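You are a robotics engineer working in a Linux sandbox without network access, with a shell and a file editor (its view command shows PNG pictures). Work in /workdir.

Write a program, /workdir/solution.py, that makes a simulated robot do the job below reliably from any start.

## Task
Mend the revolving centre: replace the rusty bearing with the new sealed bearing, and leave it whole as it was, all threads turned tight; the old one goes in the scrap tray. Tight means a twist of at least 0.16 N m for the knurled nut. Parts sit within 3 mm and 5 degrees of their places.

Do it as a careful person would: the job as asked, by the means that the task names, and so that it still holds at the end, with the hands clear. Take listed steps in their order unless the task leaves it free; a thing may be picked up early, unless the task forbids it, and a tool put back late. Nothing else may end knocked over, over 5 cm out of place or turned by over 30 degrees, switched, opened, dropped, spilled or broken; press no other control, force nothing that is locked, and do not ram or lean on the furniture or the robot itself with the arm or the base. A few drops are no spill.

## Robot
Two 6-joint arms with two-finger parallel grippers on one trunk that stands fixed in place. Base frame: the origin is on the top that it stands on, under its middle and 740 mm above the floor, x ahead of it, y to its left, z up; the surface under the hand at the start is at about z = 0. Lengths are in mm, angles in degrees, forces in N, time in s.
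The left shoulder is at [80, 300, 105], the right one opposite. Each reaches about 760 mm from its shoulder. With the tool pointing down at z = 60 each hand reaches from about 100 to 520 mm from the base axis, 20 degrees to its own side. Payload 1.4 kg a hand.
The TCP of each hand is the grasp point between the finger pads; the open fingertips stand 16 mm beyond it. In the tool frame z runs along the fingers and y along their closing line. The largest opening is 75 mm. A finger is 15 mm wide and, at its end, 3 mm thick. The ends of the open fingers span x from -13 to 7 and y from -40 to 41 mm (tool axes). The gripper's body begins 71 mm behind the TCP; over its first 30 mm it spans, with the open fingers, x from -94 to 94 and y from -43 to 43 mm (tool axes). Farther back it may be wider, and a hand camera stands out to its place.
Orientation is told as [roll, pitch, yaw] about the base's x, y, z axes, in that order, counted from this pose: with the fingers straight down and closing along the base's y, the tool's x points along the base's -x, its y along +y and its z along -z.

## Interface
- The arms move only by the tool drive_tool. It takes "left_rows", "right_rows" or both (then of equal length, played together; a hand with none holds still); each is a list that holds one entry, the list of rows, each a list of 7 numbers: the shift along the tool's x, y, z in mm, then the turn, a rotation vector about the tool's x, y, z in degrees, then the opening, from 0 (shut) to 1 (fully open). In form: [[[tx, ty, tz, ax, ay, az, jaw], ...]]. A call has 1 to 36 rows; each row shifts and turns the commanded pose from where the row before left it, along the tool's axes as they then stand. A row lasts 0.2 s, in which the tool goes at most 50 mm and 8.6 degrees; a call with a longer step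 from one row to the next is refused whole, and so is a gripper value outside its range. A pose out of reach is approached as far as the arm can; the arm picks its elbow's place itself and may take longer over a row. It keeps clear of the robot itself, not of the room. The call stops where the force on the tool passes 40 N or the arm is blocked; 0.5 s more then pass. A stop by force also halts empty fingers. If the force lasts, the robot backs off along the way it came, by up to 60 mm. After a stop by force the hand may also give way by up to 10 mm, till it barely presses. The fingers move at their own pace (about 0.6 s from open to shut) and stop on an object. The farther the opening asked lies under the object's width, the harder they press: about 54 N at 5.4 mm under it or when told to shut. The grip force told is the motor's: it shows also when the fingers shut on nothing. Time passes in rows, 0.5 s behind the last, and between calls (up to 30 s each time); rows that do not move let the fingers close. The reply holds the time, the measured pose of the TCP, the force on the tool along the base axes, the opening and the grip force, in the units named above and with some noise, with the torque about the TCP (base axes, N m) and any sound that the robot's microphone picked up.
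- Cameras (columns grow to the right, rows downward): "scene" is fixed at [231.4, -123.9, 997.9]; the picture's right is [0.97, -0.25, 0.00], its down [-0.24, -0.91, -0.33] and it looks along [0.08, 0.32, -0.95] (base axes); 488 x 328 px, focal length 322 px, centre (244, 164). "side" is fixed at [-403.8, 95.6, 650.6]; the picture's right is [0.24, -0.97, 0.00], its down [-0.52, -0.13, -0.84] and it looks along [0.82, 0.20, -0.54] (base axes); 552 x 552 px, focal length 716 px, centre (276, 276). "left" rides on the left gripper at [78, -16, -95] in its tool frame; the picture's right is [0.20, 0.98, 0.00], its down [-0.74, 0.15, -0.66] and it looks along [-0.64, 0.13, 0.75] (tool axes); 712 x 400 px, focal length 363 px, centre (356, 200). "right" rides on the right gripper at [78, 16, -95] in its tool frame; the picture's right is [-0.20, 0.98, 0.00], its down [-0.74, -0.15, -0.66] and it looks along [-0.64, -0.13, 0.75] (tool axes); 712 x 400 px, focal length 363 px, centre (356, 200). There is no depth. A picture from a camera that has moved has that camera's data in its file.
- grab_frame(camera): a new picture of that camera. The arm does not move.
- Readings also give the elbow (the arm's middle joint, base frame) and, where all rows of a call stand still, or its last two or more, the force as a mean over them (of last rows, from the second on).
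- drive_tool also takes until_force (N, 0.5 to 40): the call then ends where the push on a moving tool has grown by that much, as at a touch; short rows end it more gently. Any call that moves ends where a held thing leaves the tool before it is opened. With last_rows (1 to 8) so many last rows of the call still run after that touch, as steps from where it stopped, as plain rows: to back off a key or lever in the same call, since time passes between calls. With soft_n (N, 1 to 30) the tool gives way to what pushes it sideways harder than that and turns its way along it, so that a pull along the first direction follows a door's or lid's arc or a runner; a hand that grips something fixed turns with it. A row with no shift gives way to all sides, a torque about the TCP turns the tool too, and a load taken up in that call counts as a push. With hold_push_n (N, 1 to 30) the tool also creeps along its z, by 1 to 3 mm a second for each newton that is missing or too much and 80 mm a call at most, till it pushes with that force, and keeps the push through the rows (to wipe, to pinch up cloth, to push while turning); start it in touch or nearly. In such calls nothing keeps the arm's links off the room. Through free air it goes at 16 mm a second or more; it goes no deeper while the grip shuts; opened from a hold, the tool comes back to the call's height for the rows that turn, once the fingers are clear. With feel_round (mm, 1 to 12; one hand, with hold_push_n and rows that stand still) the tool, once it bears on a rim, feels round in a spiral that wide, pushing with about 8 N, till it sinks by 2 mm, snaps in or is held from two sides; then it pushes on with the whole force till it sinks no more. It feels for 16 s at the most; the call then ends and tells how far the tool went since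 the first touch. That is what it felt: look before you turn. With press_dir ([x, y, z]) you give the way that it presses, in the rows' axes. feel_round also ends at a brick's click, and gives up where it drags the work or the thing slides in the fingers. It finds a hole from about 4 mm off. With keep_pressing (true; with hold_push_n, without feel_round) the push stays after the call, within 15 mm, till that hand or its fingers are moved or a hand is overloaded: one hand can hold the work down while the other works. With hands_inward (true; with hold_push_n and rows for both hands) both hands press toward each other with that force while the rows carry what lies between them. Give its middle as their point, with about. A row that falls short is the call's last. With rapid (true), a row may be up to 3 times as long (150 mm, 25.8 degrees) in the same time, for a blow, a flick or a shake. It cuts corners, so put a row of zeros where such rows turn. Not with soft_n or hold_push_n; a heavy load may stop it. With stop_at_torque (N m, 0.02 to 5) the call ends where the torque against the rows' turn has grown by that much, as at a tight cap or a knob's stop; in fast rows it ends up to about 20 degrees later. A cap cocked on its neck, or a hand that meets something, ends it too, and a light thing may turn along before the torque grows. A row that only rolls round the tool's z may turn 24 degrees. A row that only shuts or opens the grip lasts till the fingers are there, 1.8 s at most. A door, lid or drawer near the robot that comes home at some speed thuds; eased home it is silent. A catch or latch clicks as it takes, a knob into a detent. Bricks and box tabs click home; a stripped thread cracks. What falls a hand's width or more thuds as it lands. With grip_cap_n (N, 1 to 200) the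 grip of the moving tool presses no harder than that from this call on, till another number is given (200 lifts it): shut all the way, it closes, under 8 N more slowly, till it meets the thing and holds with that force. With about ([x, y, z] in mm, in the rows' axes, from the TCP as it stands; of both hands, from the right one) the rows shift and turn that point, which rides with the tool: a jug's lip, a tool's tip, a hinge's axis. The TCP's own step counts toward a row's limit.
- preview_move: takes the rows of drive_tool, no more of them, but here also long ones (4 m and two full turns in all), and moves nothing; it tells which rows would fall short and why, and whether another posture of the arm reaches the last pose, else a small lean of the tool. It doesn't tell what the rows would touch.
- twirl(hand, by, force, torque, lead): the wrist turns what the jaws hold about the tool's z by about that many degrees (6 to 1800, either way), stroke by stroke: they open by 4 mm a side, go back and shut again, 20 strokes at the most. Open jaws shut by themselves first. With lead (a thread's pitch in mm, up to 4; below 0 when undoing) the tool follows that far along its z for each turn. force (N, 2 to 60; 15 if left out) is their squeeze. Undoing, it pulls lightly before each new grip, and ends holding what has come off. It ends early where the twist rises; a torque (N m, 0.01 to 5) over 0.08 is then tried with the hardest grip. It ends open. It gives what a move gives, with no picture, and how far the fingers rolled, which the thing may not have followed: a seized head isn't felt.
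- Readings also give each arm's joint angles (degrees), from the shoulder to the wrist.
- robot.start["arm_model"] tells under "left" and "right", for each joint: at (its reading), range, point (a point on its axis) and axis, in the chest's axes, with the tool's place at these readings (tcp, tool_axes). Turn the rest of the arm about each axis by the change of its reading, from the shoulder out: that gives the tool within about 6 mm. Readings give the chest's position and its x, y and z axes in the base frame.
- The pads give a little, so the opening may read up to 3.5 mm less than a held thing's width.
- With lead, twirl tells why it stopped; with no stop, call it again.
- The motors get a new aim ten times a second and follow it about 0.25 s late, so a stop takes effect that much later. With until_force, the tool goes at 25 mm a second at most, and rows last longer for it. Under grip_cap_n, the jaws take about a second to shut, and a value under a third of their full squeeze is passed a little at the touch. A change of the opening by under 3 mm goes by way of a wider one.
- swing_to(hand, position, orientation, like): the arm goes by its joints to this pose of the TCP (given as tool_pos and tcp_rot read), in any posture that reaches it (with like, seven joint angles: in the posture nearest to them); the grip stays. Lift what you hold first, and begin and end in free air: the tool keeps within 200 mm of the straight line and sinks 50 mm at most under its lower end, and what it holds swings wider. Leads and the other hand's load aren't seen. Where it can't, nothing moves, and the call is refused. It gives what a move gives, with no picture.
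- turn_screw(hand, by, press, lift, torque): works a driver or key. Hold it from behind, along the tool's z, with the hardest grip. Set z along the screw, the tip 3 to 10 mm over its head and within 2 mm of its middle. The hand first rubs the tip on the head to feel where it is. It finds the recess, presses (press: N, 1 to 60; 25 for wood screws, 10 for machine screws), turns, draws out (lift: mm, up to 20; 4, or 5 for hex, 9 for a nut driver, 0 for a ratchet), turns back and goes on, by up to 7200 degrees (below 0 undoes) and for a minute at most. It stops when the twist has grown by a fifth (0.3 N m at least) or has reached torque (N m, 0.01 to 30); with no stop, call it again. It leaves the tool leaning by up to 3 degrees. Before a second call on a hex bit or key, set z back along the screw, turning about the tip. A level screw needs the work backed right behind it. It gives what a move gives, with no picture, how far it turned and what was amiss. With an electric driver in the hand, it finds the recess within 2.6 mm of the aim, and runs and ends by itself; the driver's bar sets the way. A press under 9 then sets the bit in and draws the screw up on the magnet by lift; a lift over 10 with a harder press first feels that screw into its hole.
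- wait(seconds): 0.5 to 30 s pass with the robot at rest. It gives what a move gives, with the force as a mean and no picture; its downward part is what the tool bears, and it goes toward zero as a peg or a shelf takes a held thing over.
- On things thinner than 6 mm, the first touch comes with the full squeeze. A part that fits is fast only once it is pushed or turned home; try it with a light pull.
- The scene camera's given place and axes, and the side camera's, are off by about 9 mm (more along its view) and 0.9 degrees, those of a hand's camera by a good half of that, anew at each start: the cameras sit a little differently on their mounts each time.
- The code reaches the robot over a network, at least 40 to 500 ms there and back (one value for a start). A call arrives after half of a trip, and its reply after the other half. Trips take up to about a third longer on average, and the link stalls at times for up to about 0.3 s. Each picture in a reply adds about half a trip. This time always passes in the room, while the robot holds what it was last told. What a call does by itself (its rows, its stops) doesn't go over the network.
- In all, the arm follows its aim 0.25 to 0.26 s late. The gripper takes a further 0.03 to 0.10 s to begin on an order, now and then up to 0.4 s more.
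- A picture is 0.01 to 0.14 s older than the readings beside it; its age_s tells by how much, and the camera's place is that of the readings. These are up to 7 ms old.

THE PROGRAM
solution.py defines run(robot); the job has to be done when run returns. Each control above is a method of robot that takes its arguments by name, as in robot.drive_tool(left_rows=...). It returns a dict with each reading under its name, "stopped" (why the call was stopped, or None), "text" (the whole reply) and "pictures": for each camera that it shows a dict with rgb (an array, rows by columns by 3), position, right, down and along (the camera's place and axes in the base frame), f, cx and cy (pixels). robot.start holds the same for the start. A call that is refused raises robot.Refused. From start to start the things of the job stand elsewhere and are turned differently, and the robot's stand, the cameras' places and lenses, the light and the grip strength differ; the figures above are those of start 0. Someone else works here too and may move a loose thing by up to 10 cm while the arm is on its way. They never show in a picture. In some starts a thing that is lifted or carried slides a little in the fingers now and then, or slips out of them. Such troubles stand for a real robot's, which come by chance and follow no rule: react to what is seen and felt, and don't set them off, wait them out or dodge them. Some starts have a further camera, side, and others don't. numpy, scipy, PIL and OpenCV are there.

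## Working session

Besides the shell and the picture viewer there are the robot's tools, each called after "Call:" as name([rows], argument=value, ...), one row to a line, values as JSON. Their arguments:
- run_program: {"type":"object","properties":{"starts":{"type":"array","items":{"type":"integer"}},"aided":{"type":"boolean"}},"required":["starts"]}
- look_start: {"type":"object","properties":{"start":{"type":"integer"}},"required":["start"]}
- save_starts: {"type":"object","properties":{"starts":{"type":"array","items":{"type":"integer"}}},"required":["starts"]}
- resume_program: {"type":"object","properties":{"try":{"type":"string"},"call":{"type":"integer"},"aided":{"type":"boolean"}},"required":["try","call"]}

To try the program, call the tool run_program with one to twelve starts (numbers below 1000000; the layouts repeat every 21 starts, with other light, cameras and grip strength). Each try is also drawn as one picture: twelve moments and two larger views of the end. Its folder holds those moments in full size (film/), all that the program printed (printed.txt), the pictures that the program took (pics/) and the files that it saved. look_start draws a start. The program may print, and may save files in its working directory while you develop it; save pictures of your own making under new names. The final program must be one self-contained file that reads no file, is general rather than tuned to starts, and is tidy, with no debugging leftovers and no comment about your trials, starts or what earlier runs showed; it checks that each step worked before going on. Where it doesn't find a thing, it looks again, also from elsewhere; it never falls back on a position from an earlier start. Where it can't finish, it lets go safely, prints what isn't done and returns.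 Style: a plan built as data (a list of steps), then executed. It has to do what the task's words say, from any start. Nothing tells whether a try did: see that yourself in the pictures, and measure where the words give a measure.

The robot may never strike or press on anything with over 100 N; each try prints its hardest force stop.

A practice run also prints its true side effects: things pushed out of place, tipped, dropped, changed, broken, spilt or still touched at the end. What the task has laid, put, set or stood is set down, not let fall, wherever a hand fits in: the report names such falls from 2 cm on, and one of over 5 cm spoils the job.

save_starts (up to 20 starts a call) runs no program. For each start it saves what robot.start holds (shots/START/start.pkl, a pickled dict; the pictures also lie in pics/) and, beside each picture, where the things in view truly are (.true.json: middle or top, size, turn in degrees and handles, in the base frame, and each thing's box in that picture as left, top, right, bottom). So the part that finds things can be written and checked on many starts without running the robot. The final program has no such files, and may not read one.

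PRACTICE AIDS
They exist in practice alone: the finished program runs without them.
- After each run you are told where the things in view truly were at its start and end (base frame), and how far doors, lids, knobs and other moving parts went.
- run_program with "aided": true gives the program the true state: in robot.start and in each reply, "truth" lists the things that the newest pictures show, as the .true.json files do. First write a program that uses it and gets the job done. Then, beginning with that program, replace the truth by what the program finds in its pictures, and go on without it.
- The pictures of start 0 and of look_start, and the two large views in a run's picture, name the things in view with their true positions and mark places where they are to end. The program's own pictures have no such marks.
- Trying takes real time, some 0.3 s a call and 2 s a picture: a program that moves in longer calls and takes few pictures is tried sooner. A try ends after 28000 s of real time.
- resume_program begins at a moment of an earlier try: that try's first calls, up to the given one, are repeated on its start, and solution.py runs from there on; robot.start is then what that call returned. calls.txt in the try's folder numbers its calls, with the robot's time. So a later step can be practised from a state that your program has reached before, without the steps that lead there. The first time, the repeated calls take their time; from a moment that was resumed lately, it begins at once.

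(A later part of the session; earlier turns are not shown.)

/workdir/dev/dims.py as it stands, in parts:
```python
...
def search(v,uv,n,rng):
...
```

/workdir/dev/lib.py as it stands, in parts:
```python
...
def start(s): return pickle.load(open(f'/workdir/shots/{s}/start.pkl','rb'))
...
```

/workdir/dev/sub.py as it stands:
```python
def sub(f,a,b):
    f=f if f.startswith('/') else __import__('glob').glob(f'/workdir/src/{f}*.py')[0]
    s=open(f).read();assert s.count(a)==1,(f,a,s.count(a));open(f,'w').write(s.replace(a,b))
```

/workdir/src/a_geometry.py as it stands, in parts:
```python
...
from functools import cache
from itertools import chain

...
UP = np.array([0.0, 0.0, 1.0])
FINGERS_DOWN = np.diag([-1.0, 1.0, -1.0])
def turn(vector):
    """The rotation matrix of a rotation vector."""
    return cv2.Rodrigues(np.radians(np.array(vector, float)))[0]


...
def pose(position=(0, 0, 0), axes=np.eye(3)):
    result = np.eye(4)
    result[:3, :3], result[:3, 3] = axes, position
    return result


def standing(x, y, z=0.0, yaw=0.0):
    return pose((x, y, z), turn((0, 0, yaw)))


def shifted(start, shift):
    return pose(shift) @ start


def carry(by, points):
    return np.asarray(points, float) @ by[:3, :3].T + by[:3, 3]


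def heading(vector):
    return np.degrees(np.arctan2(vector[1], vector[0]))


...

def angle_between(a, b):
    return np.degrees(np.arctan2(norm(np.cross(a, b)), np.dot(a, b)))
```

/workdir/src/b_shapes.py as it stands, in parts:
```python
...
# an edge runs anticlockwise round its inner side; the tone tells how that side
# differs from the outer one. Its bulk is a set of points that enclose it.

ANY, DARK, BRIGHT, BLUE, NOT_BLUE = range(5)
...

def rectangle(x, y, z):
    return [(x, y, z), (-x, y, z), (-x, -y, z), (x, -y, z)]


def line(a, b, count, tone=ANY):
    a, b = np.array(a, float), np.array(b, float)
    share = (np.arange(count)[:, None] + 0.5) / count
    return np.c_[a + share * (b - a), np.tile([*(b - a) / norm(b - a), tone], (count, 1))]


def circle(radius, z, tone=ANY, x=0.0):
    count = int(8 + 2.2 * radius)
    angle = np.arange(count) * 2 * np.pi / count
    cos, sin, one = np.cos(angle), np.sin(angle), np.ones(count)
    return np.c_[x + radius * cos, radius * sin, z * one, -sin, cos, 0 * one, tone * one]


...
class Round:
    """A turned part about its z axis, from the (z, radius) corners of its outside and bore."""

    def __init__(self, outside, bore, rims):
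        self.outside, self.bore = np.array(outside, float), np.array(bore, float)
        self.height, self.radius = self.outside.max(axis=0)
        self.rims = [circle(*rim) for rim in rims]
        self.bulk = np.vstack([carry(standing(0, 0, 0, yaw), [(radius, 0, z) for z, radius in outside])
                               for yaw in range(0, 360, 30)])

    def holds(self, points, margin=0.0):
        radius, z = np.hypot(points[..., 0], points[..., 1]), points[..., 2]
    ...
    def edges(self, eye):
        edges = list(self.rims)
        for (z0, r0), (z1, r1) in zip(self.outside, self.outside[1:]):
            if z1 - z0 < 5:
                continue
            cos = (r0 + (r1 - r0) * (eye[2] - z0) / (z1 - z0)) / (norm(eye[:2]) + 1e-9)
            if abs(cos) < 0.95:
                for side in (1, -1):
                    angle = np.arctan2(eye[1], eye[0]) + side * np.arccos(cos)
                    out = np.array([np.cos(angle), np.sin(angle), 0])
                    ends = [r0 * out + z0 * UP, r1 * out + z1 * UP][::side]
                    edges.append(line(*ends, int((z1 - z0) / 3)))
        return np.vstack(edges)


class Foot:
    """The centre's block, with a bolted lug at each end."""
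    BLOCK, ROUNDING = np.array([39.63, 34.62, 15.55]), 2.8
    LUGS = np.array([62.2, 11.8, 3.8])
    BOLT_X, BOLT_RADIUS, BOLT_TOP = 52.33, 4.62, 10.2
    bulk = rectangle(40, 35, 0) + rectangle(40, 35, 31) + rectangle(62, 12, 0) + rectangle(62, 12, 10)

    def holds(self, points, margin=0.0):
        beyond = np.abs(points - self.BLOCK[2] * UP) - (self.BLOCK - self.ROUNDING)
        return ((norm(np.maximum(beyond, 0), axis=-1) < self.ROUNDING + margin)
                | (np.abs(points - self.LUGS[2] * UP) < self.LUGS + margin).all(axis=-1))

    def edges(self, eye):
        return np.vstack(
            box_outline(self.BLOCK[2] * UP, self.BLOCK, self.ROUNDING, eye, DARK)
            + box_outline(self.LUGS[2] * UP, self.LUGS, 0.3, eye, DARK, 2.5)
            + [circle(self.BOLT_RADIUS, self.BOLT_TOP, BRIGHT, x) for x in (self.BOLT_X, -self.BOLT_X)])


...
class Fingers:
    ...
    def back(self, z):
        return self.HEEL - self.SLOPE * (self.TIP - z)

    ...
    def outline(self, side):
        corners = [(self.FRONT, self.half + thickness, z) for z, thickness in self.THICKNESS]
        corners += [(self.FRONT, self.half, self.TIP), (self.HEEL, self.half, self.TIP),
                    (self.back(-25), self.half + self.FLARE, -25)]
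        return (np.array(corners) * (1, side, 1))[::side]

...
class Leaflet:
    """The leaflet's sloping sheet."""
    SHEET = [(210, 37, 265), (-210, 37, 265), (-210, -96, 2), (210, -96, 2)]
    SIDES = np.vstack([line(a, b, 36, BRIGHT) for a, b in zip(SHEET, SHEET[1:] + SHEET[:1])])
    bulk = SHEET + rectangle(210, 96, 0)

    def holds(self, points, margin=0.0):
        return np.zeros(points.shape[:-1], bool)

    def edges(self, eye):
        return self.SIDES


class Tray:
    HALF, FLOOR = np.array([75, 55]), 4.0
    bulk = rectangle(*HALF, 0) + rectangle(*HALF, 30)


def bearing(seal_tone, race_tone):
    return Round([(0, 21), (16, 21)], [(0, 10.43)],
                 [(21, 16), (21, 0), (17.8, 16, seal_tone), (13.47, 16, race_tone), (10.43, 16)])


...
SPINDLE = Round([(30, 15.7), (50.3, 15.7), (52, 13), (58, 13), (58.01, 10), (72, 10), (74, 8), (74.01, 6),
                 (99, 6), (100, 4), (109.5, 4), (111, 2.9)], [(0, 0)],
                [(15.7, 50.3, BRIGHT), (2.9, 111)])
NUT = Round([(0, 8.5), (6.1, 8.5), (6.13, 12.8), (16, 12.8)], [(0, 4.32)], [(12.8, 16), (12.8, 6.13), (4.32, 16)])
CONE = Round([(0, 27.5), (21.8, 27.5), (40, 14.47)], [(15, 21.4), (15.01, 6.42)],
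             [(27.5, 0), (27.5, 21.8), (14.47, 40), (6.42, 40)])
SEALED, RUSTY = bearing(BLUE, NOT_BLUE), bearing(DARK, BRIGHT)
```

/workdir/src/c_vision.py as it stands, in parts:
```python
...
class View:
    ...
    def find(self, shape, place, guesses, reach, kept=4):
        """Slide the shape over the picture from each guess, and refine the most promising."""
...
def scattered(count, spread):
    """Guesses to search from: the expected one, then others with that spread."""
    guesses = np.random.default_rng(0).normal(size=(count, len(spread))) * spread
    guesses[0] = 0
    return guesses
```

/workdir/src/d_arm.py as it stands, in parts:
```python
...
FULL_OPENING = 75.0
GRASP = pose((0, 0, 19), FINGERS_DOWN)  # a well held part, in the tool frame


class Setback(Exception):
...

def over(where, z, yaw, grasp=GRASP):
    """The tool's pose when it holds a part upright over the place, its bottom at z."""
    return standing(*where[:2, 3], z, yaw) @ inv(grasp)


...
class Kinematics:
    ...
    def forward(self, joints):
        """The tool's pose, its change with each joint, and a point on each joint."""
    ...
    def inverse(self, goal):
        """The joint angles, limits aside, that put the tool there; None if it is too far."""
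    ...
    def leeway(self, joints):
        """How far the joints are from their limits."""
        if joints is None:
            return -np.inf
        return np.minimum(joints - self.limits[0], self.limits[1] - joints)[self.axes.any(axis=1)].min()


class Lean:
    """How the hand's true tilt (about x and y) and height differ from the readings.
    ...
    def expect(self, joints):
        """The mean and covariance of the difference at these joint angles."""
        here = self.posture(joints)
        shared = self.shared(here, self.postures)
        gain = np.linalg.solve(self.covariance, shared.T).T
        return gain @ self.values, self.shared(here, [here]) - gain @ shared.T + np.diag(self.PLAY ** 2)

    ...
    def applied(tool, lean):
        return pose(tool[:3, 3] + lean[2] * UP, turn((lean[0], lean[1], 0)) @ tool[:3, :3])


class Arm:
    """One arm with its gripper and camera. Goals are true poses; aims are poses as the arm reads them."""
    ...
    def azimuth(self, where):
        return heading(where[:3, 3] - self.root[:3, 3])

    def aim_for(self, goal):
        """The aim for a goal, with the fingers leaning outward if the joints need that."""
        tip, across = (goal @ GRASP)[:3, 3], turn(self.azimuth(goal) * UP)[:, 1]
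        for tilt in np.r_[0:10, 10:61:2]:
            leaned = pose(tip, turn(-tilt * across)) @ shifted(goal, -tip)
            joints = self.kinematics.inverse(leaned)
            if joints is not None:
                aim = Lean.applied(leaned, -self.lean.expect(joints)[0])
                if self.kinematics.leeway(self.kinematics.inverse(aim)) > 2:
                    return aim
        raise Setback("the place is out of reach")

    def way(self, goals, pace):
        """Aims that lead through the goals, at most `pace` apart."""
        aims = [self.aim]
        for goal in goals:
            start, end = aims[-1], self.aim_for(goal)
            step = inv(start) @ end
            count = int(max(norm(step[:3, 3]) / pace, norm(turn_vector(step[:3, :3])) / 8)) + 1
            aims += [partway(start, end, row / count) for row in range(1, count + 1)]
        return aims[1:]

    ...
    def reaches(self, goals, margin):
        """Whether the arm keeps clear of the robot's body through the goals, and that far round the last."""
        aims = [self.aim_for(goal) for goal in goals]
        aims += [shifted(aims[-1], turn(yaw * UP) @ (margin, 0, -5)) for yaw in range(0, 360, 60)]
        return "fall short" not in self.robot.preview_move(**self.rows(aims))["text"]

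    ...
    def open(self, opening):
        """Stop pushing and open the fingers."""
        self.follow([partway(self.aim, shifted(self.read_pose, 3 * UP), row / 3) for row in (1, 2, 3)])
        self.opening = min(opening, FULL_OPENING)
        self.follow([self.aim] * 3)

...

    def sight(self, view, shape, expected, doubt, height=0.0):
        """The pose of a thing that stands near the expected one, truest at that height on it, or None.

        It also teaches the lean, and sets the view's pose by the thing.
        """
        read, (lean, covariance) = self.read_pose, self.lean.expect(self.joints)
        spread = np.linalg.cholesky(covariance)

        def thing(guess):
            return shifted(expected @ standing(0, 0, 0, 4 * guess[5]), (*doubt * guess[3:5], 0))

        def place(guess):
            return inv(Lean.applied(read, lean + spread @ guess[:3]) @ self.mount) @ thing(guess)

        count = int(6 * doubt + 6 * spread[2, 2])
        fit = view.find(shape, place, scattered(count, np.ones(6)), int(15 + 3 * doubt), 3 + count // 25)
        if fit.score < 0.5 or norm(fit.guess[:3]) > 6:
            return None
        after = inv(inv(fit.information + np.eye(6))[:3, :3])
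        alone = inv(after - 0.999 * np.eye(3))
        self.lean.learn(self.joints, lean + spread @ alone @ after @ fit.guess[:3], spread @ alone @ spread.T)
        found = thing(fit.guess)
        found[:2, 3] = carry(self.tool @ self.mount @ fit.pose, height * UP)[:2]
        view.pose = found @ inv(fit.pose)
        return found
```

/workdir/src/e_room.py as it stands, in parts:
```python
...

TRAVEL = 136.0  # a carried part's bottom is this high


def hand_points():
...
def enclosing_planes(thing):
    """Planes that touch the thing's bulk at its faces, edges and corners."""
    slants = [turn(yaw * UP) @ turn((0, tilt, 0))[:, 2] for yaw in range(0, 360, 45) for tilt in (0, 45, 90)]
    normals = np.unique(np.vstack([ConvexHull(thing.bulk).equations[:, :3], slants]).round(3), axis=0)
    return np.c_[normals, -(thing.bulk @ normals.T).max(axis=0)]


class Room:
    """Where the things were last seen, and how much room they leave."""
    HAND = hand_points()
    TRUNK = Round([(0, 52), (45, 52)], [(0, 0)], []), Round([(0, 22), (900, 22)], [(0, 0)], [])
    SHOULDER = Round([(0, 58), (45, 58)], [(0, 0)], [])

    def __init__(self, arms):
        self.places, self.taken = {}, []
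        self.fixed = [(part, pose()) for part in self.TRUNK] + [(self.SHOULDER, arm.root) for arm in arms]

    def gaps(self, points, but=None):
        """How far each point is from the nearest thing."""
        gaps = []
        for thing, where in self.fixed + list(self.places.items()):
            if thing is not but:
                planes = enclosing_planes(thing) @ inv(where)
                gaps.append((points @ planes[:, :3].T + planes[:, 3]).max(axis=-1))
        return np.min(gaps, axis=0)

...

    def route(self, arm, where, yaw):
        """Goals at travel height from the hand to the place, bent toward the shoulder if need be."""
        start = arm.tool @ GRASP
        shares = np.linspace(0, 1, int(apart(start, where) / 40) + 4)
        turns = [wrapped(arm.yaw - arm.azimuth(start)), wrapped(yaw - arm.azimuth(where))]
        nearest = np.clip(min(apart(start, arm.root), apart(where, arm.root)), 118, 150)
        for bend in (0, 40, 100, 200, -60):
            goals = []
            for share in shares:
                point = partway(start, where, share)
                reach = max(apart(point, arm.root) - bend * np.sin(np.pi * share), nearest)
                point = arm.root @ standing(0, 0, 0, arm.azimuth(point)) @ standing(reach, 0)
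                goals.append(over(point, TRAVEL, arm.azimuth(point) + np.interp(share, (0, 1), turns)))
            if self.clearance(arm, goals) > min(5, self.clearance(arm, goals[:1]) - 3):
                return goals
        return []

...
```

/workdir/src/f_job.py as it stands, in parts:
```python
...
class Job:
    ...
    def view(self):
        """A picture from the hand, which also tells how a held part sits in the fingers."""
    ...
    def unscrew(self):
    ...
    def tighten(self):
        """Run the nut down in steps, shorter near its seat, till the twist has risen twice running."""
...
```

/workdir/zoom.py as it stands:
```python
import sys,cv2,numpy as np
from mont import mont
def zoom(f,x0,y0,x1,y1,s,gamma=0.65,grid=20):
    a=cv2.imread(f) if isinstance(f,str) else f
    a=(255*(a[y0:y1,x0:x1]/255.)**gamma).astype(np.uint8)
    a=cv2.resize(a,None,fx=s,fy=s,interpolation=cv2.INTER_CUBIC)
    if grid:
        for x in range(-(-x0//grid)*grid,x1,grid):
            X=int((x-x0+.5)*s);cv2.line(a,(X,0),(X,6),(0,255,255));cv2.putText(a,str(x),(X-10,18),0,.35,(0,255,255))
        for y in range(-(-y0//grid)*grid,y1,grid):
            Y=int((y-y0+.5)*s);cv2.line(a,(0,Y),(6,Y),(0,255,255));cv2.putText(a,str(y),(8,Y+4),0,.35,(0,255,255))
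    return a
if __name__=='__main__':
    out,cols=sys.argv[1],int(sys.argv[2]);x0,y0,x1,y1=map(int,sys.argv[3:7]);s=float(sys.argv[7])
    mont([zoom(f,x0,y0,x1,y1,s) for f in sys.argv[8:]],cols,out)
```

```bash
cd /workdir && for s in 20 25; do grep "TRUE rusty" runs/022_start$s/printed.txt | tail -1; done; cat > dev/tz.py <<'E'
import re,glob,sys,numpy as np
for f in sorted(sum([glob.glob(f'/workdir/runs/{a}_*/printed.txt') for a in sys.argv[1:]],[])):
    t=open(f).read();z=np.array(re.findall(r'swing<tighten.* Tz (\S+)',t),float)
    u=np.array(re.findall(r'swing<unscrew.* Tz (\S+)',t),float)
    if len(z): print(f[14:-12],len(u),len(z),'median',np.median(z),'last',' '.join(f'{x:.2f}' for x in z[-9:]),'earlier max',z[:-7].max(),'grip',re.findall(r'swing<tighten.* w \S+ (\S+)',t)[-1])
E
python3 dev/tz.py 016 017 022
```

```text
      TRUE rusty bearing [242.0, 391.0, 12.0] 0 -33.0
      TRUE rusty bearing [192.0, 518.0, 12.0] 0 -21.0
016_start12 13 91 median 0.06 last 0.08 0.05 0.06 0.02 0.07 0.19 0.25 0.31 0.34 earlier max 0.1 grip 32.0
016_start13 13 93 median 0.06 last 0.07 0.08 0.04 0.04 0.08 0.07 0.19 0.31 0.34 earlier max 0.11 grip 34.0
016_start14 13 94 median 0.07 last 0.03 0.06 0.05 0.07 0.11 0.18 0.31 0.44 0.45 earlier max 0.11 grip 34.4
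016_start3 13 95 median 0.06 last 0.06 0.11 0.05 0.04 0.12 0.20 0.30 0.36 0.44 earlier max 0.13 grip 34.4
016_start9 13 93 median 0.06 last 0.15 0.13 0.14 0.14 0.14 0.33 0.24 0.32 0.35 earlier max 0.15 grip 34.7
017_start10 13 94 median 0.07 last 0.07 0.02 0.07 0.07 0.05 0.12 0.28 0.36 0.36 earlier max 0.11 grip 32.1
017_start15 13 93 median 0.07 last 0.13 0.19 0.22 0.21 0.27 0.21 0.29 0.39 0.37 earlier max 0.19 grip 33.3
017_start16 13 94 median 0.06 last 0.08 0.07 0.08 0.03 0.05 0.09 0.25 0.32 0.38 earlier max 0.11 grip 30.6
017_start17 13 81 median 0.06 last 0.09 0.06 0.06 0.08 0.04 0.11 0.19 0.33 0.32 earlier max 0.11 grip 34.0
017_start18 13 93 median 0.06 last 0.04 0.07 0.08 0.06 0.04 0.15 0.23 0.33 0.32 earlier max 0.1 grip 32.7
017_start2 13 94 median 0.06 last 0.07 0.07 0.06 0.06 0.13 0.19 0.29 0.43 0.42 earlier max 0.12 grip 35.3
017_start4 13 106 median 0.07 last 0.17 0.14 0.15 0.18 0.22 0.25 0.31 0.36 0.42 earlier max 0.27 grip 32.8
017_start5 13 106 median 0.07 last 0.10 0.08 0.08 0.07 0.11 0.19 0.31 0.34 0.40 earlier max 0.11 grip 32.9
017_start6 13 95 median 0.07 last 0.05 0.06 0.10 0.09 0.10 0.23 0.29 0.49 0.56 earlier max 0.13 grip 35.1
017_start7 13 94 median 0.06 last 0.05 0.06 0.06 0.06 0.13 0.18 0.29 0.36 0.44 earlier max 0.11 grip 30.8
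017_start8 13 106 median 0.07 last 0.08 0.10 0.08 0.05 0.09 0.17 0.28 0.36 0.35 earlier max 0.12 grip 31.7
022_start19 13 93 median 0.06 last 0.05 0.07 0.04 0.06 0.17 0.26 0.30 0.33 0.41 earlier max 0.13 grip 30.9
022_start20 13 106 median 0.07 last 0.08 0.05 0.05 0.03 0.06 0.18 0.31 0.37 0.33 earlier max 0.24 grip 33.8
022_start21 13 82 median 0.065 last 0.02 0.05 0.04 0.05 0.07 0.14 0.26 0.37 0.37 earlier max 0.12 grip 32.5
022_start22 13 94 median 0.06 last 0.05 0.12 0.06 0.05 0.11 0.18 0.22 0.32 0.34 earlier max 0.12 grip 32.9
022_start23 13 94 median 0.06 last 0.19 0.16 0.14 0.12 0.20 0.20 0.28 0.36 0.44 earlier max 0.19 grip 33.4
022_start24 13 106 median 0.07 last 0.04 0.07 0.06 0.08 0.06 0.09 0.18 0.33 0.33 earlier max 0.1 grip 35.0
022_start25 13 105 median 0.06 last 0.10 0.07 0.04 0.09 0.14 0.14 0.19 0.31 0.35 earlier max 0.11 grip 32.4
022_start26 13 94 median 0.07 last 0.02 0.04 0.10 0.07 0.06 0.19 0.31 0.36 0.41 earlier max 0.11 grip 33.0
022_start27 13 94 median 0.07 last 0.04 0.09 0.08 0.09 0.06 0.13 0.21 0.33 0.34 earlier max 0.1 grip 34.3
022_start28 13 94 median 0.06 last 0.07 0.08 0.06 0.05 0.12 0.18 0.28 0.36 0.34 earlier max 0.12 grip 30.1
022_start29 13 93 median 0.07 last 0.07 0.09 0.05 0.05 0.05 0.16 0.21 0.33 0.32 earlier max 0.12 grip 30.8
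022_start30 13 93 median 0.05 last 0.03 0.05 0.03 0.07 0.02 0.12 0.20 0.35 0.35 earlier max 0.09 grip 33.8
```

View /workdir/runs/022_start20/film.png

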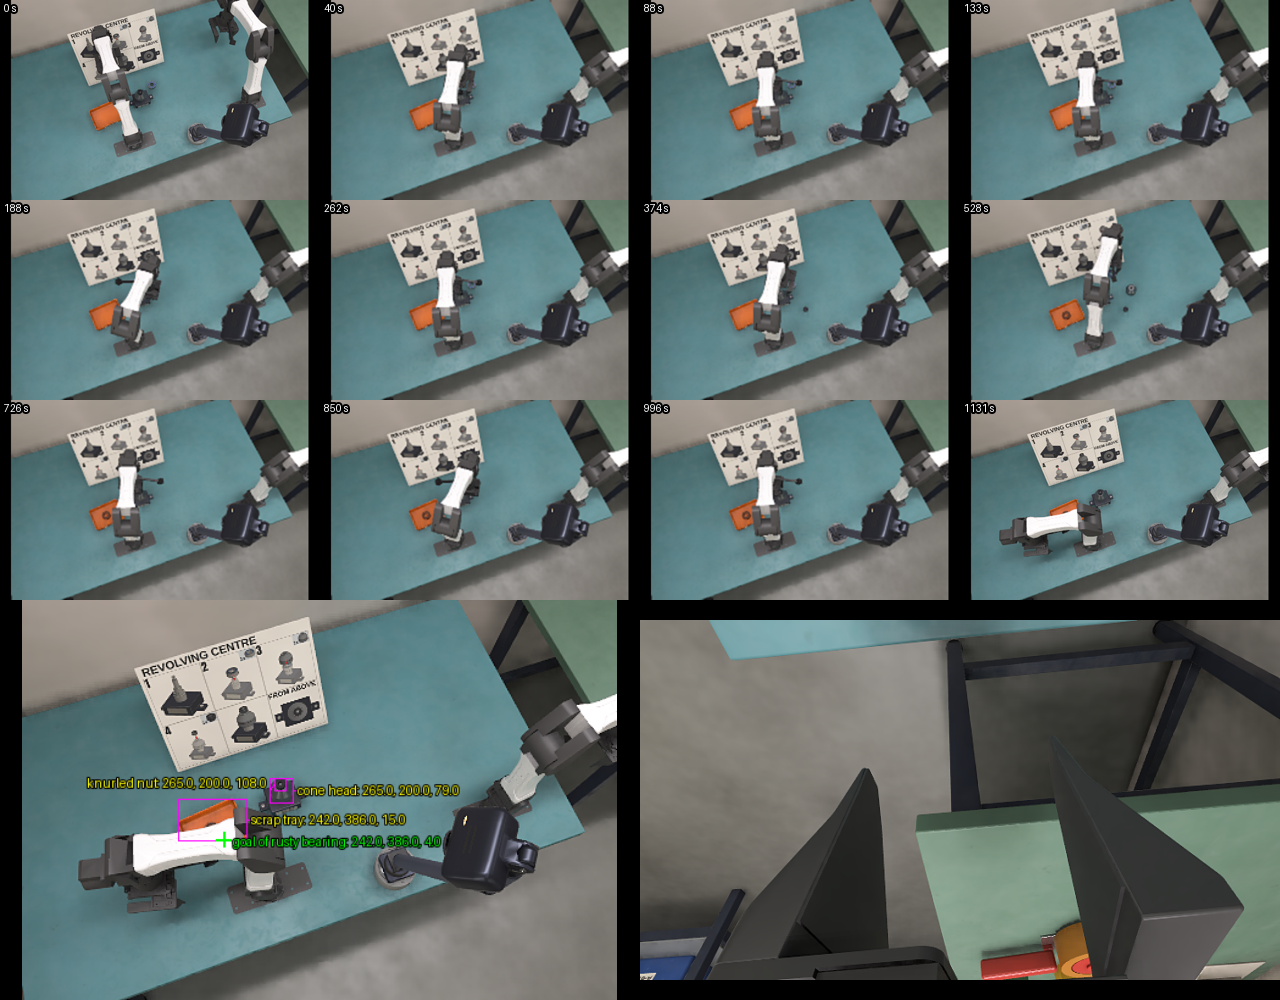

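```bash
cd /workdir && cat > dev/tz2.py <<'E'
import re,glob,sys,numpy as np
np.set_printoptions(precision=3,suppress=True,linewidth=200)
X=[];Y=[];R={}
for f in sorted(sum([glob.glob(f'/workdir/runs/{a}_*/printed.txt') for a in sys.argv[1:]],[])):
    rows=[]
    for m in re.finditer(r'swing<tighten (\d+) \[(.*?)\] \[(.*?)\] F \[(.*?)\] Tz (\S+)',open(f).read()):
        p,r,F=(np.array(m[i].split(),float) for i in(2,3,4));a=np.radians(r[2])
        rows.append([int(m[1]),r[2],F[0]*np.cos(a)+F[1]*np.sin(a),-F[0]*np.sin(a)+F[1]*np.cos(a),F[2],float(m[5])])
    if rows: rows=np.array(rows);R[f[14:-12]]=rows;X+=list(np.c_[np.ones(len(rows)),rows[:,2:5]][:-14]);Y+=list(rows[:-14,5])
X=np.array(X);Y=np.array(Y);b=np.linalg.lstsq(X,Y)[0];print(b,Y.std(),(Y-X@b).std(),X.std(0))
for k in('016_start9','017_start15','022_start23','017_start4'): print(k);print(R[k][-14:].T)
E
python3 dev/tz2.py 016 017 022; grep -n "TRUE knurled" runs/017_start15/printed.txt | tail -3;  grep -n "TRUE cone" runs/017_start15/printed.txt | tail -3
```

```text
[ 0.065  0.001 -0.001  0.   ] 0.02300608851539115 0.02286958881424198 [0.    2.047 1.387 1.024]
016_start9
[[  2.      2.      2.      2.      2.      2.      2.      2.      2.      2.      2.      1.      2.      1.   ]
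 [ 11.8     1.9    -8.4   -17.8   -27.4   -37.2   -47.2   -57.1   -67.1   -77.2   -86.1   -90.     83.8    80.4  ]
 [ -1.309  -2.399  -1.758  -0.68    0.658   1.058   1.087   1.146  -0.702  -1.724  -0.49   -1.9     2.339   0.604]
 [  0.58    0.08    0.953   1.462   0.904   0.426   1.174   1.403   1.165   2.34    1.637   1.5     3.473   1.826]
 [ -1.     -1.2    -3.6    -2.5    -2.3    -2.3    -1.1    -0.8    -0.7    -1.3    -0.3    -1.1    -0.2     0.3  ]
 [  0.03    0.06    0.06    0.14    0.11    0.15    0.13    0.14    0.14    0.14    0.33    0.24    0.32    0.35 ]]
017_start15
[[   2.       2.       2.       2.       2.       2.       2.       2.       2.       2.       2.       2.       2.       1.   ]
 [ -25.8    -35.5    -45.5    -55.5    -64.9    -75.4    -85.4    -95.2   -105.5   -114.4   -125.2     45.2     36.2     32.2  ]
 [  -3.456   -3.756   -3.449    0.469    1.967    3.9      4.526    5.595    4.722    3.865    2.927   -2.4     -2.856   -2.024]
 [  -0.893   -1.451   -1.798   -2.142   -1.694   -0.499    0.137    0.308    1.309    0.436    1.575    1.281    1.347    3.166]
 [   0.7      0.       0.5     -0.1      2.4      3.6      4.6      3.6      4.7      3.       2.2     -0.1      0.9      1.   ]
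 [   0.05     0.04     0.09     0.09     0.17     0.13     0.19     0.22     0.21     0.27     0.21     0.29     0.39     0.37 ]]
022_start23
[[   2.       2.       2.       2.       2.       2.       2.       2.       2.       2.       2.       2.       2.       1.   ]
 [ -11.8    -21.8    -31.6    -41.6    -51.5    -60.4    -70.6    -80.8    -90.9   -100.6     69.2     59.9     50.      47.4  ]
 [  -2.542   -1.616   -2.974   -0.206    0.699    0.409    1.12     0.931   -0.116   -0.435   -1.445    0.454   -0.465   -1.686]
 [   1.41     1.616    0.636    2.491    1.361    0.113    0.772    1.369    0.998    2.869    1.27     2.806    1.176    1.982]
 [  -0.2     -0.9      0.1      0.6     -1.       1.1     -0.4     -0.6      0.5      0.1     -0.1      0.5     -0.4      0.4  ]
 [   0.04     0.09     0.06     0.09     0.07     0.19     0.16     0.14     0.12     0.2      0.2      0.28     0.36     0.44 ]]
017_start4
[[  2.      2.      2.      2.      2.      2.      2.      2.      2.      2.      2.      2.      2.      1.   ]
 [-11.2   -20.9   -30.7   -40.4   -50.1   -60.1   -71.    -79.9   -90.2   -99.8    69.9    60.3    50.5    47.2  ]
 [ -2.762  -2.906  -4.81   -2.9    -1.84   -0.247   0.391  -0.573  -1.403  -0.687  -0.293  -1.908  -2.826  -0.818]
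 [  1.594   0.603   2.029   1.865   2.321   0.373   1.135   0.204   0.895   2.215   1.383   2.941   3.114   2.65 ]
 [  0.3     0.1    -1.3    -0.6     1.1    -0.5     0.4    -0.9     0.      0.     -0.8    -0.7     0.2    -0.6  ]
 [  0.13    0.2     0.2     0.23    0.27    0.17    0.14    0.15    0.18    0.22    0.25    0.31    0.36    0.42 ]]
695:      TRUE knurled nut [293.0, 131.0, 108.0] 0 -150.0
724:      TRUE knurled nut [293.0, 131.0, 108.0] 0 33.0
739:      TRUE knurled nut [293.0, 131.0, 108.0] 0 14.0
453:      TRUE cone head [294.0, 131.0, 79.0] 0 -137.0
723:      TRUE cone head [293.0, 131.0, 79.0] 0 -153.0
738:      TRUE cone head [294.0, 131.0, 79.0] 0 -155.0
```

```bash
cd /workdir && cat > dev/slides.py <<'E'
import re,glob,sys,numpy as np
for f in sorted(sum([glob.glob(f'/workdir/runs/{a}_*/printed.txt') for a in sys.argv[1:]],[])):
    o=[];last=None
    for i,l in enumerate(open(f)):
        m=re.search(r'view (\w+) ([\d.]+) .*held \[(.*?)\] \[(.*?)\]',l)
        if l.startswith('Setback') and 'left the' in l: o.append('SLIP');last=None
        if m:
            p=np.array(m[3].split(),float);r=np.array(m[4].split(),float)
            if last is None or last[0]!=m[1] or abs(last[1]-p[2])>1.5: o.append(f'{m[1][0]}{p[2]:.0f}'+(f'/{r[1]:.0f}' if abs(r[1])>3 else ''));last=m[1],p[2]
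    print(f[14:-12],*o)
E
python3 dev/slides.py 016 017 022
```

```text
016_start12 N20 C20 R20 S19 C19 N19
016_start13 N21 C20 R20 S19 C18 N20
016_start14 N19 C20 R19 SLIP S27 C22 N19
016_start3 N18/3 C19 R20 S19 C18 N18
016_start8 N20 C19 R20
016_start9 N20 C24 SLIP SLIP R20 S19 C19 N21
017_start10 N20 C20 R20 S21 C18 N20
017_start11 N20 C20 SLIP R19 SLIP
017_start15 N19 C18 SLIP R21 S19 C18 N19
017_start16 N17 C18 R20 S19 C19 N19/3
017_start17 N20 C19 R21 S20 C20 N20
017_start18 N20 C19 R20 S20 C19 N19
017_start2 N18 C19 R21 S20 C18 N19
017_start4 N19 N17/4 C19 R20 S20 C18 N20
017_start5 N18/4 C21 R20 R22 S20 C18 N19/4
017_start6 N20 C19 R22 S23 C20 N20
017_start7 N19 C20 R24 S19 C20 N20
017_start8 N20 C20 R20 S19 C19 N20
022_start19 N19 C19 R20 S20 C19 N19
022_start20 N19 C19 R21 S20 C18 N20/4
022_start21 N18 C19 R20 S19 C19 N20
022_start22 N20 C21 R18 S20 C19 N19
022_start23 N20 C20 R27 S20 C20 N20
022_start24 N18/4 C20 R20 S19 C19 N18
022_start25 N18 C17 R25 S25 C18 N19
022_start26 N19/4 C20 R21 S20 C20 N19
022_start27 N20 C19 R21 S20 C18 N20
022_start28 N19 C19 R21 S19 C20 N20
022_start29 N20 C19 R21 R27 S25 C20 C24 N23
022_start30 N20 C20 R20 S20 C18 N24
```

```bash
cd /workdir && cp -r src src_v1 && cd dev && python3 - <<'E'
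from lib import *
class R: start=start(0)
a=Arm(R,'left');K=a.kinematics;print(K.limits)
PAD=10*UP
P=lambda p:pose(PAD,turn((0,p,0)))@shifted(GRASP,-PAD)
for r in (130,170,220,280,340,400,460):
    o=[]
    for t in (0,30,60,90,-60,-90):
        for z in (0,):
            ok=[p for p in range(-45,46,5) if K.leeway(K.inverse(over(a.root@standing(r,0),z,t,P(p))))>5]
            o.append(f'{t}:{min(ok)}..{max(ok)}' if ok else f'{t}:-')
    print(r,*o)
E
```

```text
[[-148.  -88.    0.    2.  -88.    2. -118.]
 [ 173.  118.    0.  175.   88.  178.  118.]]
130 0:-45..40 30:-45..45 60:-45..45 90:-45..25 -60:-45..45 -90:-45..25
170 0:-45..45 30:-45..45 60:-45..45 90:-45..30 -60:-45..45 -90:-45..30
220 0:-35..45 30:-40..45 60:-45..45 90:-45..35 -60:-45..45 -90:-45..35
280 0:-25..45 30:-30..45 60:-40..45 90:-45..40 -60:-40..45 -90:-45..40
340 0:-15..45 30:-20..45 60:-30..45 90:-45..45 -60:-30..45 -90:-45..45
400 0:-5..45 30:-10..45 60:-20..45 90:-45..45 -60:-20..45 -90:-45..45
460 0:5..45 30:0..45 60:-5..45 90:-40..45 -60:-5..45 -90:-40..45
```

```bash
cd /workdir && diff -rq src src_v1 && ls runs | tail -2
```

```text
022_start29
022_start30
```

```bash
cd /workdir/dev && python3 - <<'E'
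from sub import sub
# ---- geometry
sub('a_','''def angle_between(a, b):
    return np.degrees(np.arctan2(norm(np.cross(a, b)), np.dot(a, b)))
''','''def tilt(where):
    """The angle between the pose's z axis and that of its frame."""
    return np.degrees(np.arctan2(norm(where[:2, 2]), where[2, 2]))
''')
# ---- shapes
sub('b_','Its bulk is a set of points that enclose it.','Its hulls are sets of points that together enclose it.')
sub('b_','''    """A turned part about its z axis, from the (z, radius) corners of its outside and bore."""

    def __init__(self, outside, bore, rims):''','''    """A turned part about its z axis, from the (z, radius) corners of its outside and bore."""

    def __init__(self, outside, bore=((0, 0),), rims=(), rims_below=()):''')
sub('b_','''        self.bulk = np.vstack([carry(standing(0, 0, 0, yaw), [(radius, 0, z) for z, radius in outside])
                               for yaw in range(0, 360, 30)])
''','''        self.rims_below = [circle(*rim) * (1, 1, 1, -1, -1, -1, 1) for rim in rims_below]
        self.hulls = [[turn(yaw * UP) @ (radius, 0, z) for z, radius in outside for yaw in range(0, 360, 30)]]

    def lowest(self, where):
        """The height of its lowest point at that pose."""
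        return where[2, 3] + (self.outside @ (where[2, 2], -norm(where[:2, 2]))).min()

    def tumbled(self, where, rotation):
        """Its pose after a rotation about its middle, resting as low as before."""
        middle = self.height / 2 * UP
        turned = where @ pose(middle, turn(rotation)) @ pose(-middle)
        return shifted(turned, (self.lowest(where) - self.lowest(turned)) * UP)
''')
sub('b_','edges = list(self.rims)','edges = self.rims + (self.rims_below if eye[2] < 0 else [])')
sub('b_','bulk = rectangle(40, 35, 0) + rectangle(40, 35, 31) + rectangle(62, 12, 0) + rectangle(62, 12, 10)','hulls = [corners(40, 35, 31), corners(62, 12, 10)]')
sub('b_','''def rectangle(x, y, z):
    return [(x, y, z), (-x, y, z), (-x, -y, z), (x, -y, z)]
''','''def corners(x, y, height):
    """The corners of a box that stands round the origin."""
    return np.array(list(product((-x, x), (-y, y), (0, height))))
''')
sub('a_','from itertools import chain','from itertools import chain, product')
sub('b_','bulk = SHEET + rectangle(210, 96, 0)','hulls = [np.vstack([SHEET, corners(210, 96, 2)])]')
sub('b_','''    HALF, FLOOR = np.array([75, 55]), 4.0
    bulk = rectangle(*HALF, 0) + rectangle(*HALF, 30)
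''','''    """The scrap tray's four walls."""
    HALF, FLOOR = np.array([75, 55]), 4.0
    hulls = ([corners(3, 55, 30) + (x, 0, 0) for x in (-72, 72)]
             + [corners(75, 3, 30) + (0, y, 0) for y in (-52, 52)])
''')
sub('b_','''        corners = [(self.FRONT, self.half + thickness, z) for z, thickness in self.THICKNESS]
        corners += [(self.FRONT, self.half, self.TIP), (self.HEEL, self.half, self.TIP),
                    (self.back(-25), self.half + self.FLARE, -25)]
        return (np.array(corners) * (1, side, 1))[::side]''','''        points = [(self.FRONT, self.half + thickness, z) for z, thickness in self.THICKNESS]
        points += [(self.FRONT, self.half, self.TIP), (self.HEEL, self.half, self.TIP),
                   (self.back(-25), self.half + self.FLARE, -25)]
        return (np.array(points) * (1, side, 1))[::side]''')
sub('b_','''    return Round([(0, 21), (16, 21)], [(0, 10.43)],
                 [(21, 16), (21, 0), (17.8, 16, seal_tone), (13.47, 16, race_tone), (10.43, 16)])
''','''    top, bottom = ([(17.8, z, seal_tone), (13.47, z, race_tone), (10.43, z)] for z in (16, 0))
    return Round([(0, 21), (16, 21)], [(0, 10.43)], [(21, 16), (21, 0)] + top, bottom)
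''')
sub('b_','''(109.5, 4), (111, 2.9)], [(0, 0)],
                [(15.7, 50.3, BRIGHT), (2.9, 111)])''','''(109.5, 4), (111, 2.9)], rims=[(15.7, 50.3, BRIGHT), (2.9, 111)])''')
sub('b_','''[(0, 4.32)], [(12.8, 16), (12.8, 6.13), (4.32, 16)])''','''[(0, 4.32)],
            [(12.8, 16), (12.8, 6.13), (4.32, 16)], [(8.5, 0), (4.32, 0)])''')
sub('b_','''(14.47, 40), (6.42, 40)])''','''(14.47, 40), (6.42, 40)], [(21.4, 0), (6.42, 15)])''')
# ---- arm
sub('d_','''GRASP = pose((0, 0, 19), FINGERS_DOWN)  # a well held part, in the tool frame
''','''GRASP = pose((0, 0, 19), FINGERS_DOWN)  # a well held part, in the tool frame
PINCH = np.array([0, 0, 10])  # the middle of the pads' hold on it
''')
sub('d_','''def over(where, z, yaw, grasp=GRASP):''','''def pitched(pitch):
    """The grasp with the part turned about the fingers' closing line."""
    return pose(PINCH, turn((0, pitch, 0))) @ shifted(GRASP, -PINCH)


def pitch_of(grasp):
    return heading(-grasp[[2, 0], 2])


def over(where, z, yaw, grasp=GRASP):''')
sub('d_','''        for tilt in np.r_[0:10, 10:61:2]:
            leaned = pose(tip, turn(-tilt * across)) @ shifted(goal, -tip)''','''        for angle in np.r_[0:10, 10:61:2]:
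            leaned = pose(tip, turn(-angle * across)) @ shifted(goal, -tip)''')
sub('d_','''    def way(self, goals, pace):''','''    def attained(self, goal):
        """The true pose that the tool takes for a goal, and two points of the wrist."""
        aim = self.aim_for(goal)
        joints = self.kinematics.inverse(aim)
        return Lean.applied(aim, self.lean.expect(joints)[0]), self.kinematics.forward(joints)[2][4:6]

    def faces(self, goal, where):
        """Whether the camera has the place in its picture when the tool is at the goal."""
        seen = inv(self.attained(goal)[0] @ self.mount) @ where
        return (np.abs(seen[:2, 3]) < np.multiply((0.8, 0.47), seen[2, 3])).all()

    def way(self, goals, pace):''')
sub('d_','''    def sight(self, view, shape, expected, doubt, height=0.0):
        """The pose of a thing that stands near the expected one, truest at that height on it, or None.

        It also teaches the lean, and sets the view's pose by the thing.
        """''','''    def sight(self, view, shape, expected, doubt, height=0.0, fallen=False):
        """The pose of a thing that stands near the expected one, truest at that height on it, or None.

        A fallen thing may lie any way round. The sight also teaches the lean,
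        and sets the view's pose by the thing.
        """''')
sub('d_','''            return shifted(expected @ standing(0, 0, 0, 4 * guess[5]), (*doubt * guess[3:5], 0))
''','''            turned = shape.tumbled(expected, 90 * guess[5:]) if fallen else expected @ standing(0, 0, 0, 4 * guess[5])
            return shifted(turned, (*doubt * guess[3:5], 0))
''')
sub('d_','''        count = int(6 * doubt + 6 * spread[2, 2])
        fit = view.find(shape, place, scattered(count, np.ones(6)), int(15 + 3 * doubt), 3 + count // 25)
''','''        count, size = (400, 8) if fallen else (int(6 * doubt + 6 * spread[2, 2]), 6)
        fit = view.find(shape, place, scattered(count, np.ones(size)), int(15 + 3 * doubt), 3 + count // 25)
''')
# ---- room
sub('e_','''TRAVEL = 136.0  # a carried part's bottom is this high
''','''TRAVEL = 136.0  # a carried part's bottom is this high
ROOMY = 28.0  # a wider gap than this is no safer
''')
sub('e_','''    """Planes that touch the thing's bulk at its faces, edges and corners."""
    slants = [turn(yaw * UP) @ turn((0, tilt, 0))[:, 2] for yaw in range(0, 360, 45) for tilt in (0, 45, 90)]
    normals = np.unique(np.vstack([ConvexHull(thing.bulk).equations[:, :3], slants]).round(3), axis=0)
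    return np.c_[normals, -(thing.bulk @ normals.T).max(axis=0)]
''','''    """For each of the thing's hulls, planes that touch it at its faces, edges and corners."""
    slants = [turn(yaw * UP) @ turn((0, slant, 0))[:, 2] for yaw in range(0, 360, 45) for slant in (0, 45, 90)]
    planes = []
    for hull in thing.hulls:
        normals = np.unique(np.vstack([ConvexHull(hull).equations[:, :3], slants]).round(3), axis=0)
        planes.append(np.c_[normals, -(hull @ normals.T).max(axis=0)])
    return planes
''')
sub('e_','''    TRUNK = Round([(0, 52), (45, 52)], [(0, 0)], []), Round([(0, 22), (900, 22)], [(0, 0)], [])
    SHOULDER = Round([(0, 58), (45, 58)], [(0, 0)], [])
''','''    TRUNK = Round([(0, 52), (45, 52)]), Round([(0, 22), (900, 22)])
    SHOULDER = Round([(0, 42), (45, 42)])
''')
s=open('/workdir/src/e_room.py').read()
a=s.index('        gaps = []\n');b=s.index('    def route(')
s=s[:a]+'''        things = [(thing, where) for thing, where in chain(self.fixed, self.places.items()) if thing is not but]
        hulls = [planes @ inv(where) for thing, where in things for planes in enclosing_planes(thing)]
        return np.min([(points @ planes[:, :3].T + planes[:, 3]).max(axis=-1) for planes in hulls], axis=0)

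    def clearance(self, arm, goals, but=None):
        """The least gap that the hand and wrist leave at these goals; only the fingers may come near the table."""
        try:
            tools, wrists = zip(*map(arm.attained, goals))
        except Setback:
            return -np.inf
        hands = np.array([carry(tool, self.HAND) for tool in tools])
        return min(self.gaps(hands, but).min(), self.gaps(np.array(wrists)).min() - 55,
                   hands[:, self.HAND[:, 2] < -60, 2].min())

    def best_stance(self, arm, where, but, cost):
        """The hand's yaw and pitch with most room on its way down to the place, less their cost; or None."""
        stances = []
        for turned, pitch in product(range(-100, 101, 10), range(-39, 40, 13)):
            yaw, twist = arm.azimuth(where) + turned, 0.03 * abs(turned)
            stances.append((twist + cost(over(where, where[2, 3], yaw, pitched(pitch))), twist, yaw, pitch))
        best, choice = -np.inf, None
        for least, twist, yaw, pitch in sorted(stances):
            if ROOMY - least <= best:
                break
            descent = [over(where, z, yaw, pitched(pitch)) for z in np.linspace(TRAVEL, where[2, 3], 4)]
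            if (gap := min(self.clearance(arm, descent, but), ROOMY)) < 0:
                continue
            merit = gap - twist - cost(arm.attained(descent[-1])[0])
            route = merit > best and self.route(arm, where, yaw)
            for margin, merit in ((14, merit), (6, merit - gap / 2)):
                if route and merit > best and arm.reaches(route + descent, margin):
                    best, choice = merit, (yaw, pitch)
        return choice

'''+s[b:]
open('/workdir/src/e_room.py','w').write(s)
sub('e_','''    def route(self, arm, where, yaw):
        """Goals at travel height from the hand to the place, bent toward the shoulder if need be."""''','''    def route(self, arm, where, yaw, z=TRAVEL):
        """Goals at that height from the hand to the place, bent toward the shoulder if need be; none if all is barred."""''')
sub('e_','goals.append(over(point, TRAVEL,','goals.append(over(point, z,')
E
sed -n 1,12p ../src/f_job.py
```

```text
# --------------------------------------------------------------------- job

SEATS = {RUSTY: 58.0, SEALED: 58.0, CONE: 59.5, NUT: 99.6}  # the height of each part's bottom on the spindle
HEAD = Stack((CONE, SEATS[CONE]), (NUT, SEATS[NUT]))
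WHOLE = Stack((FOOT, 0), (HEAD, 0))
THREAD_START, PITCH = 107.3, 1.25
TIGHT = 0.24  # N m beyond the free-running twist, well over the 0.16 asked for
CARRYING_GRIP, TURNING_GRIP = 18, 38  # N
TRIES = 6


class Job:
```

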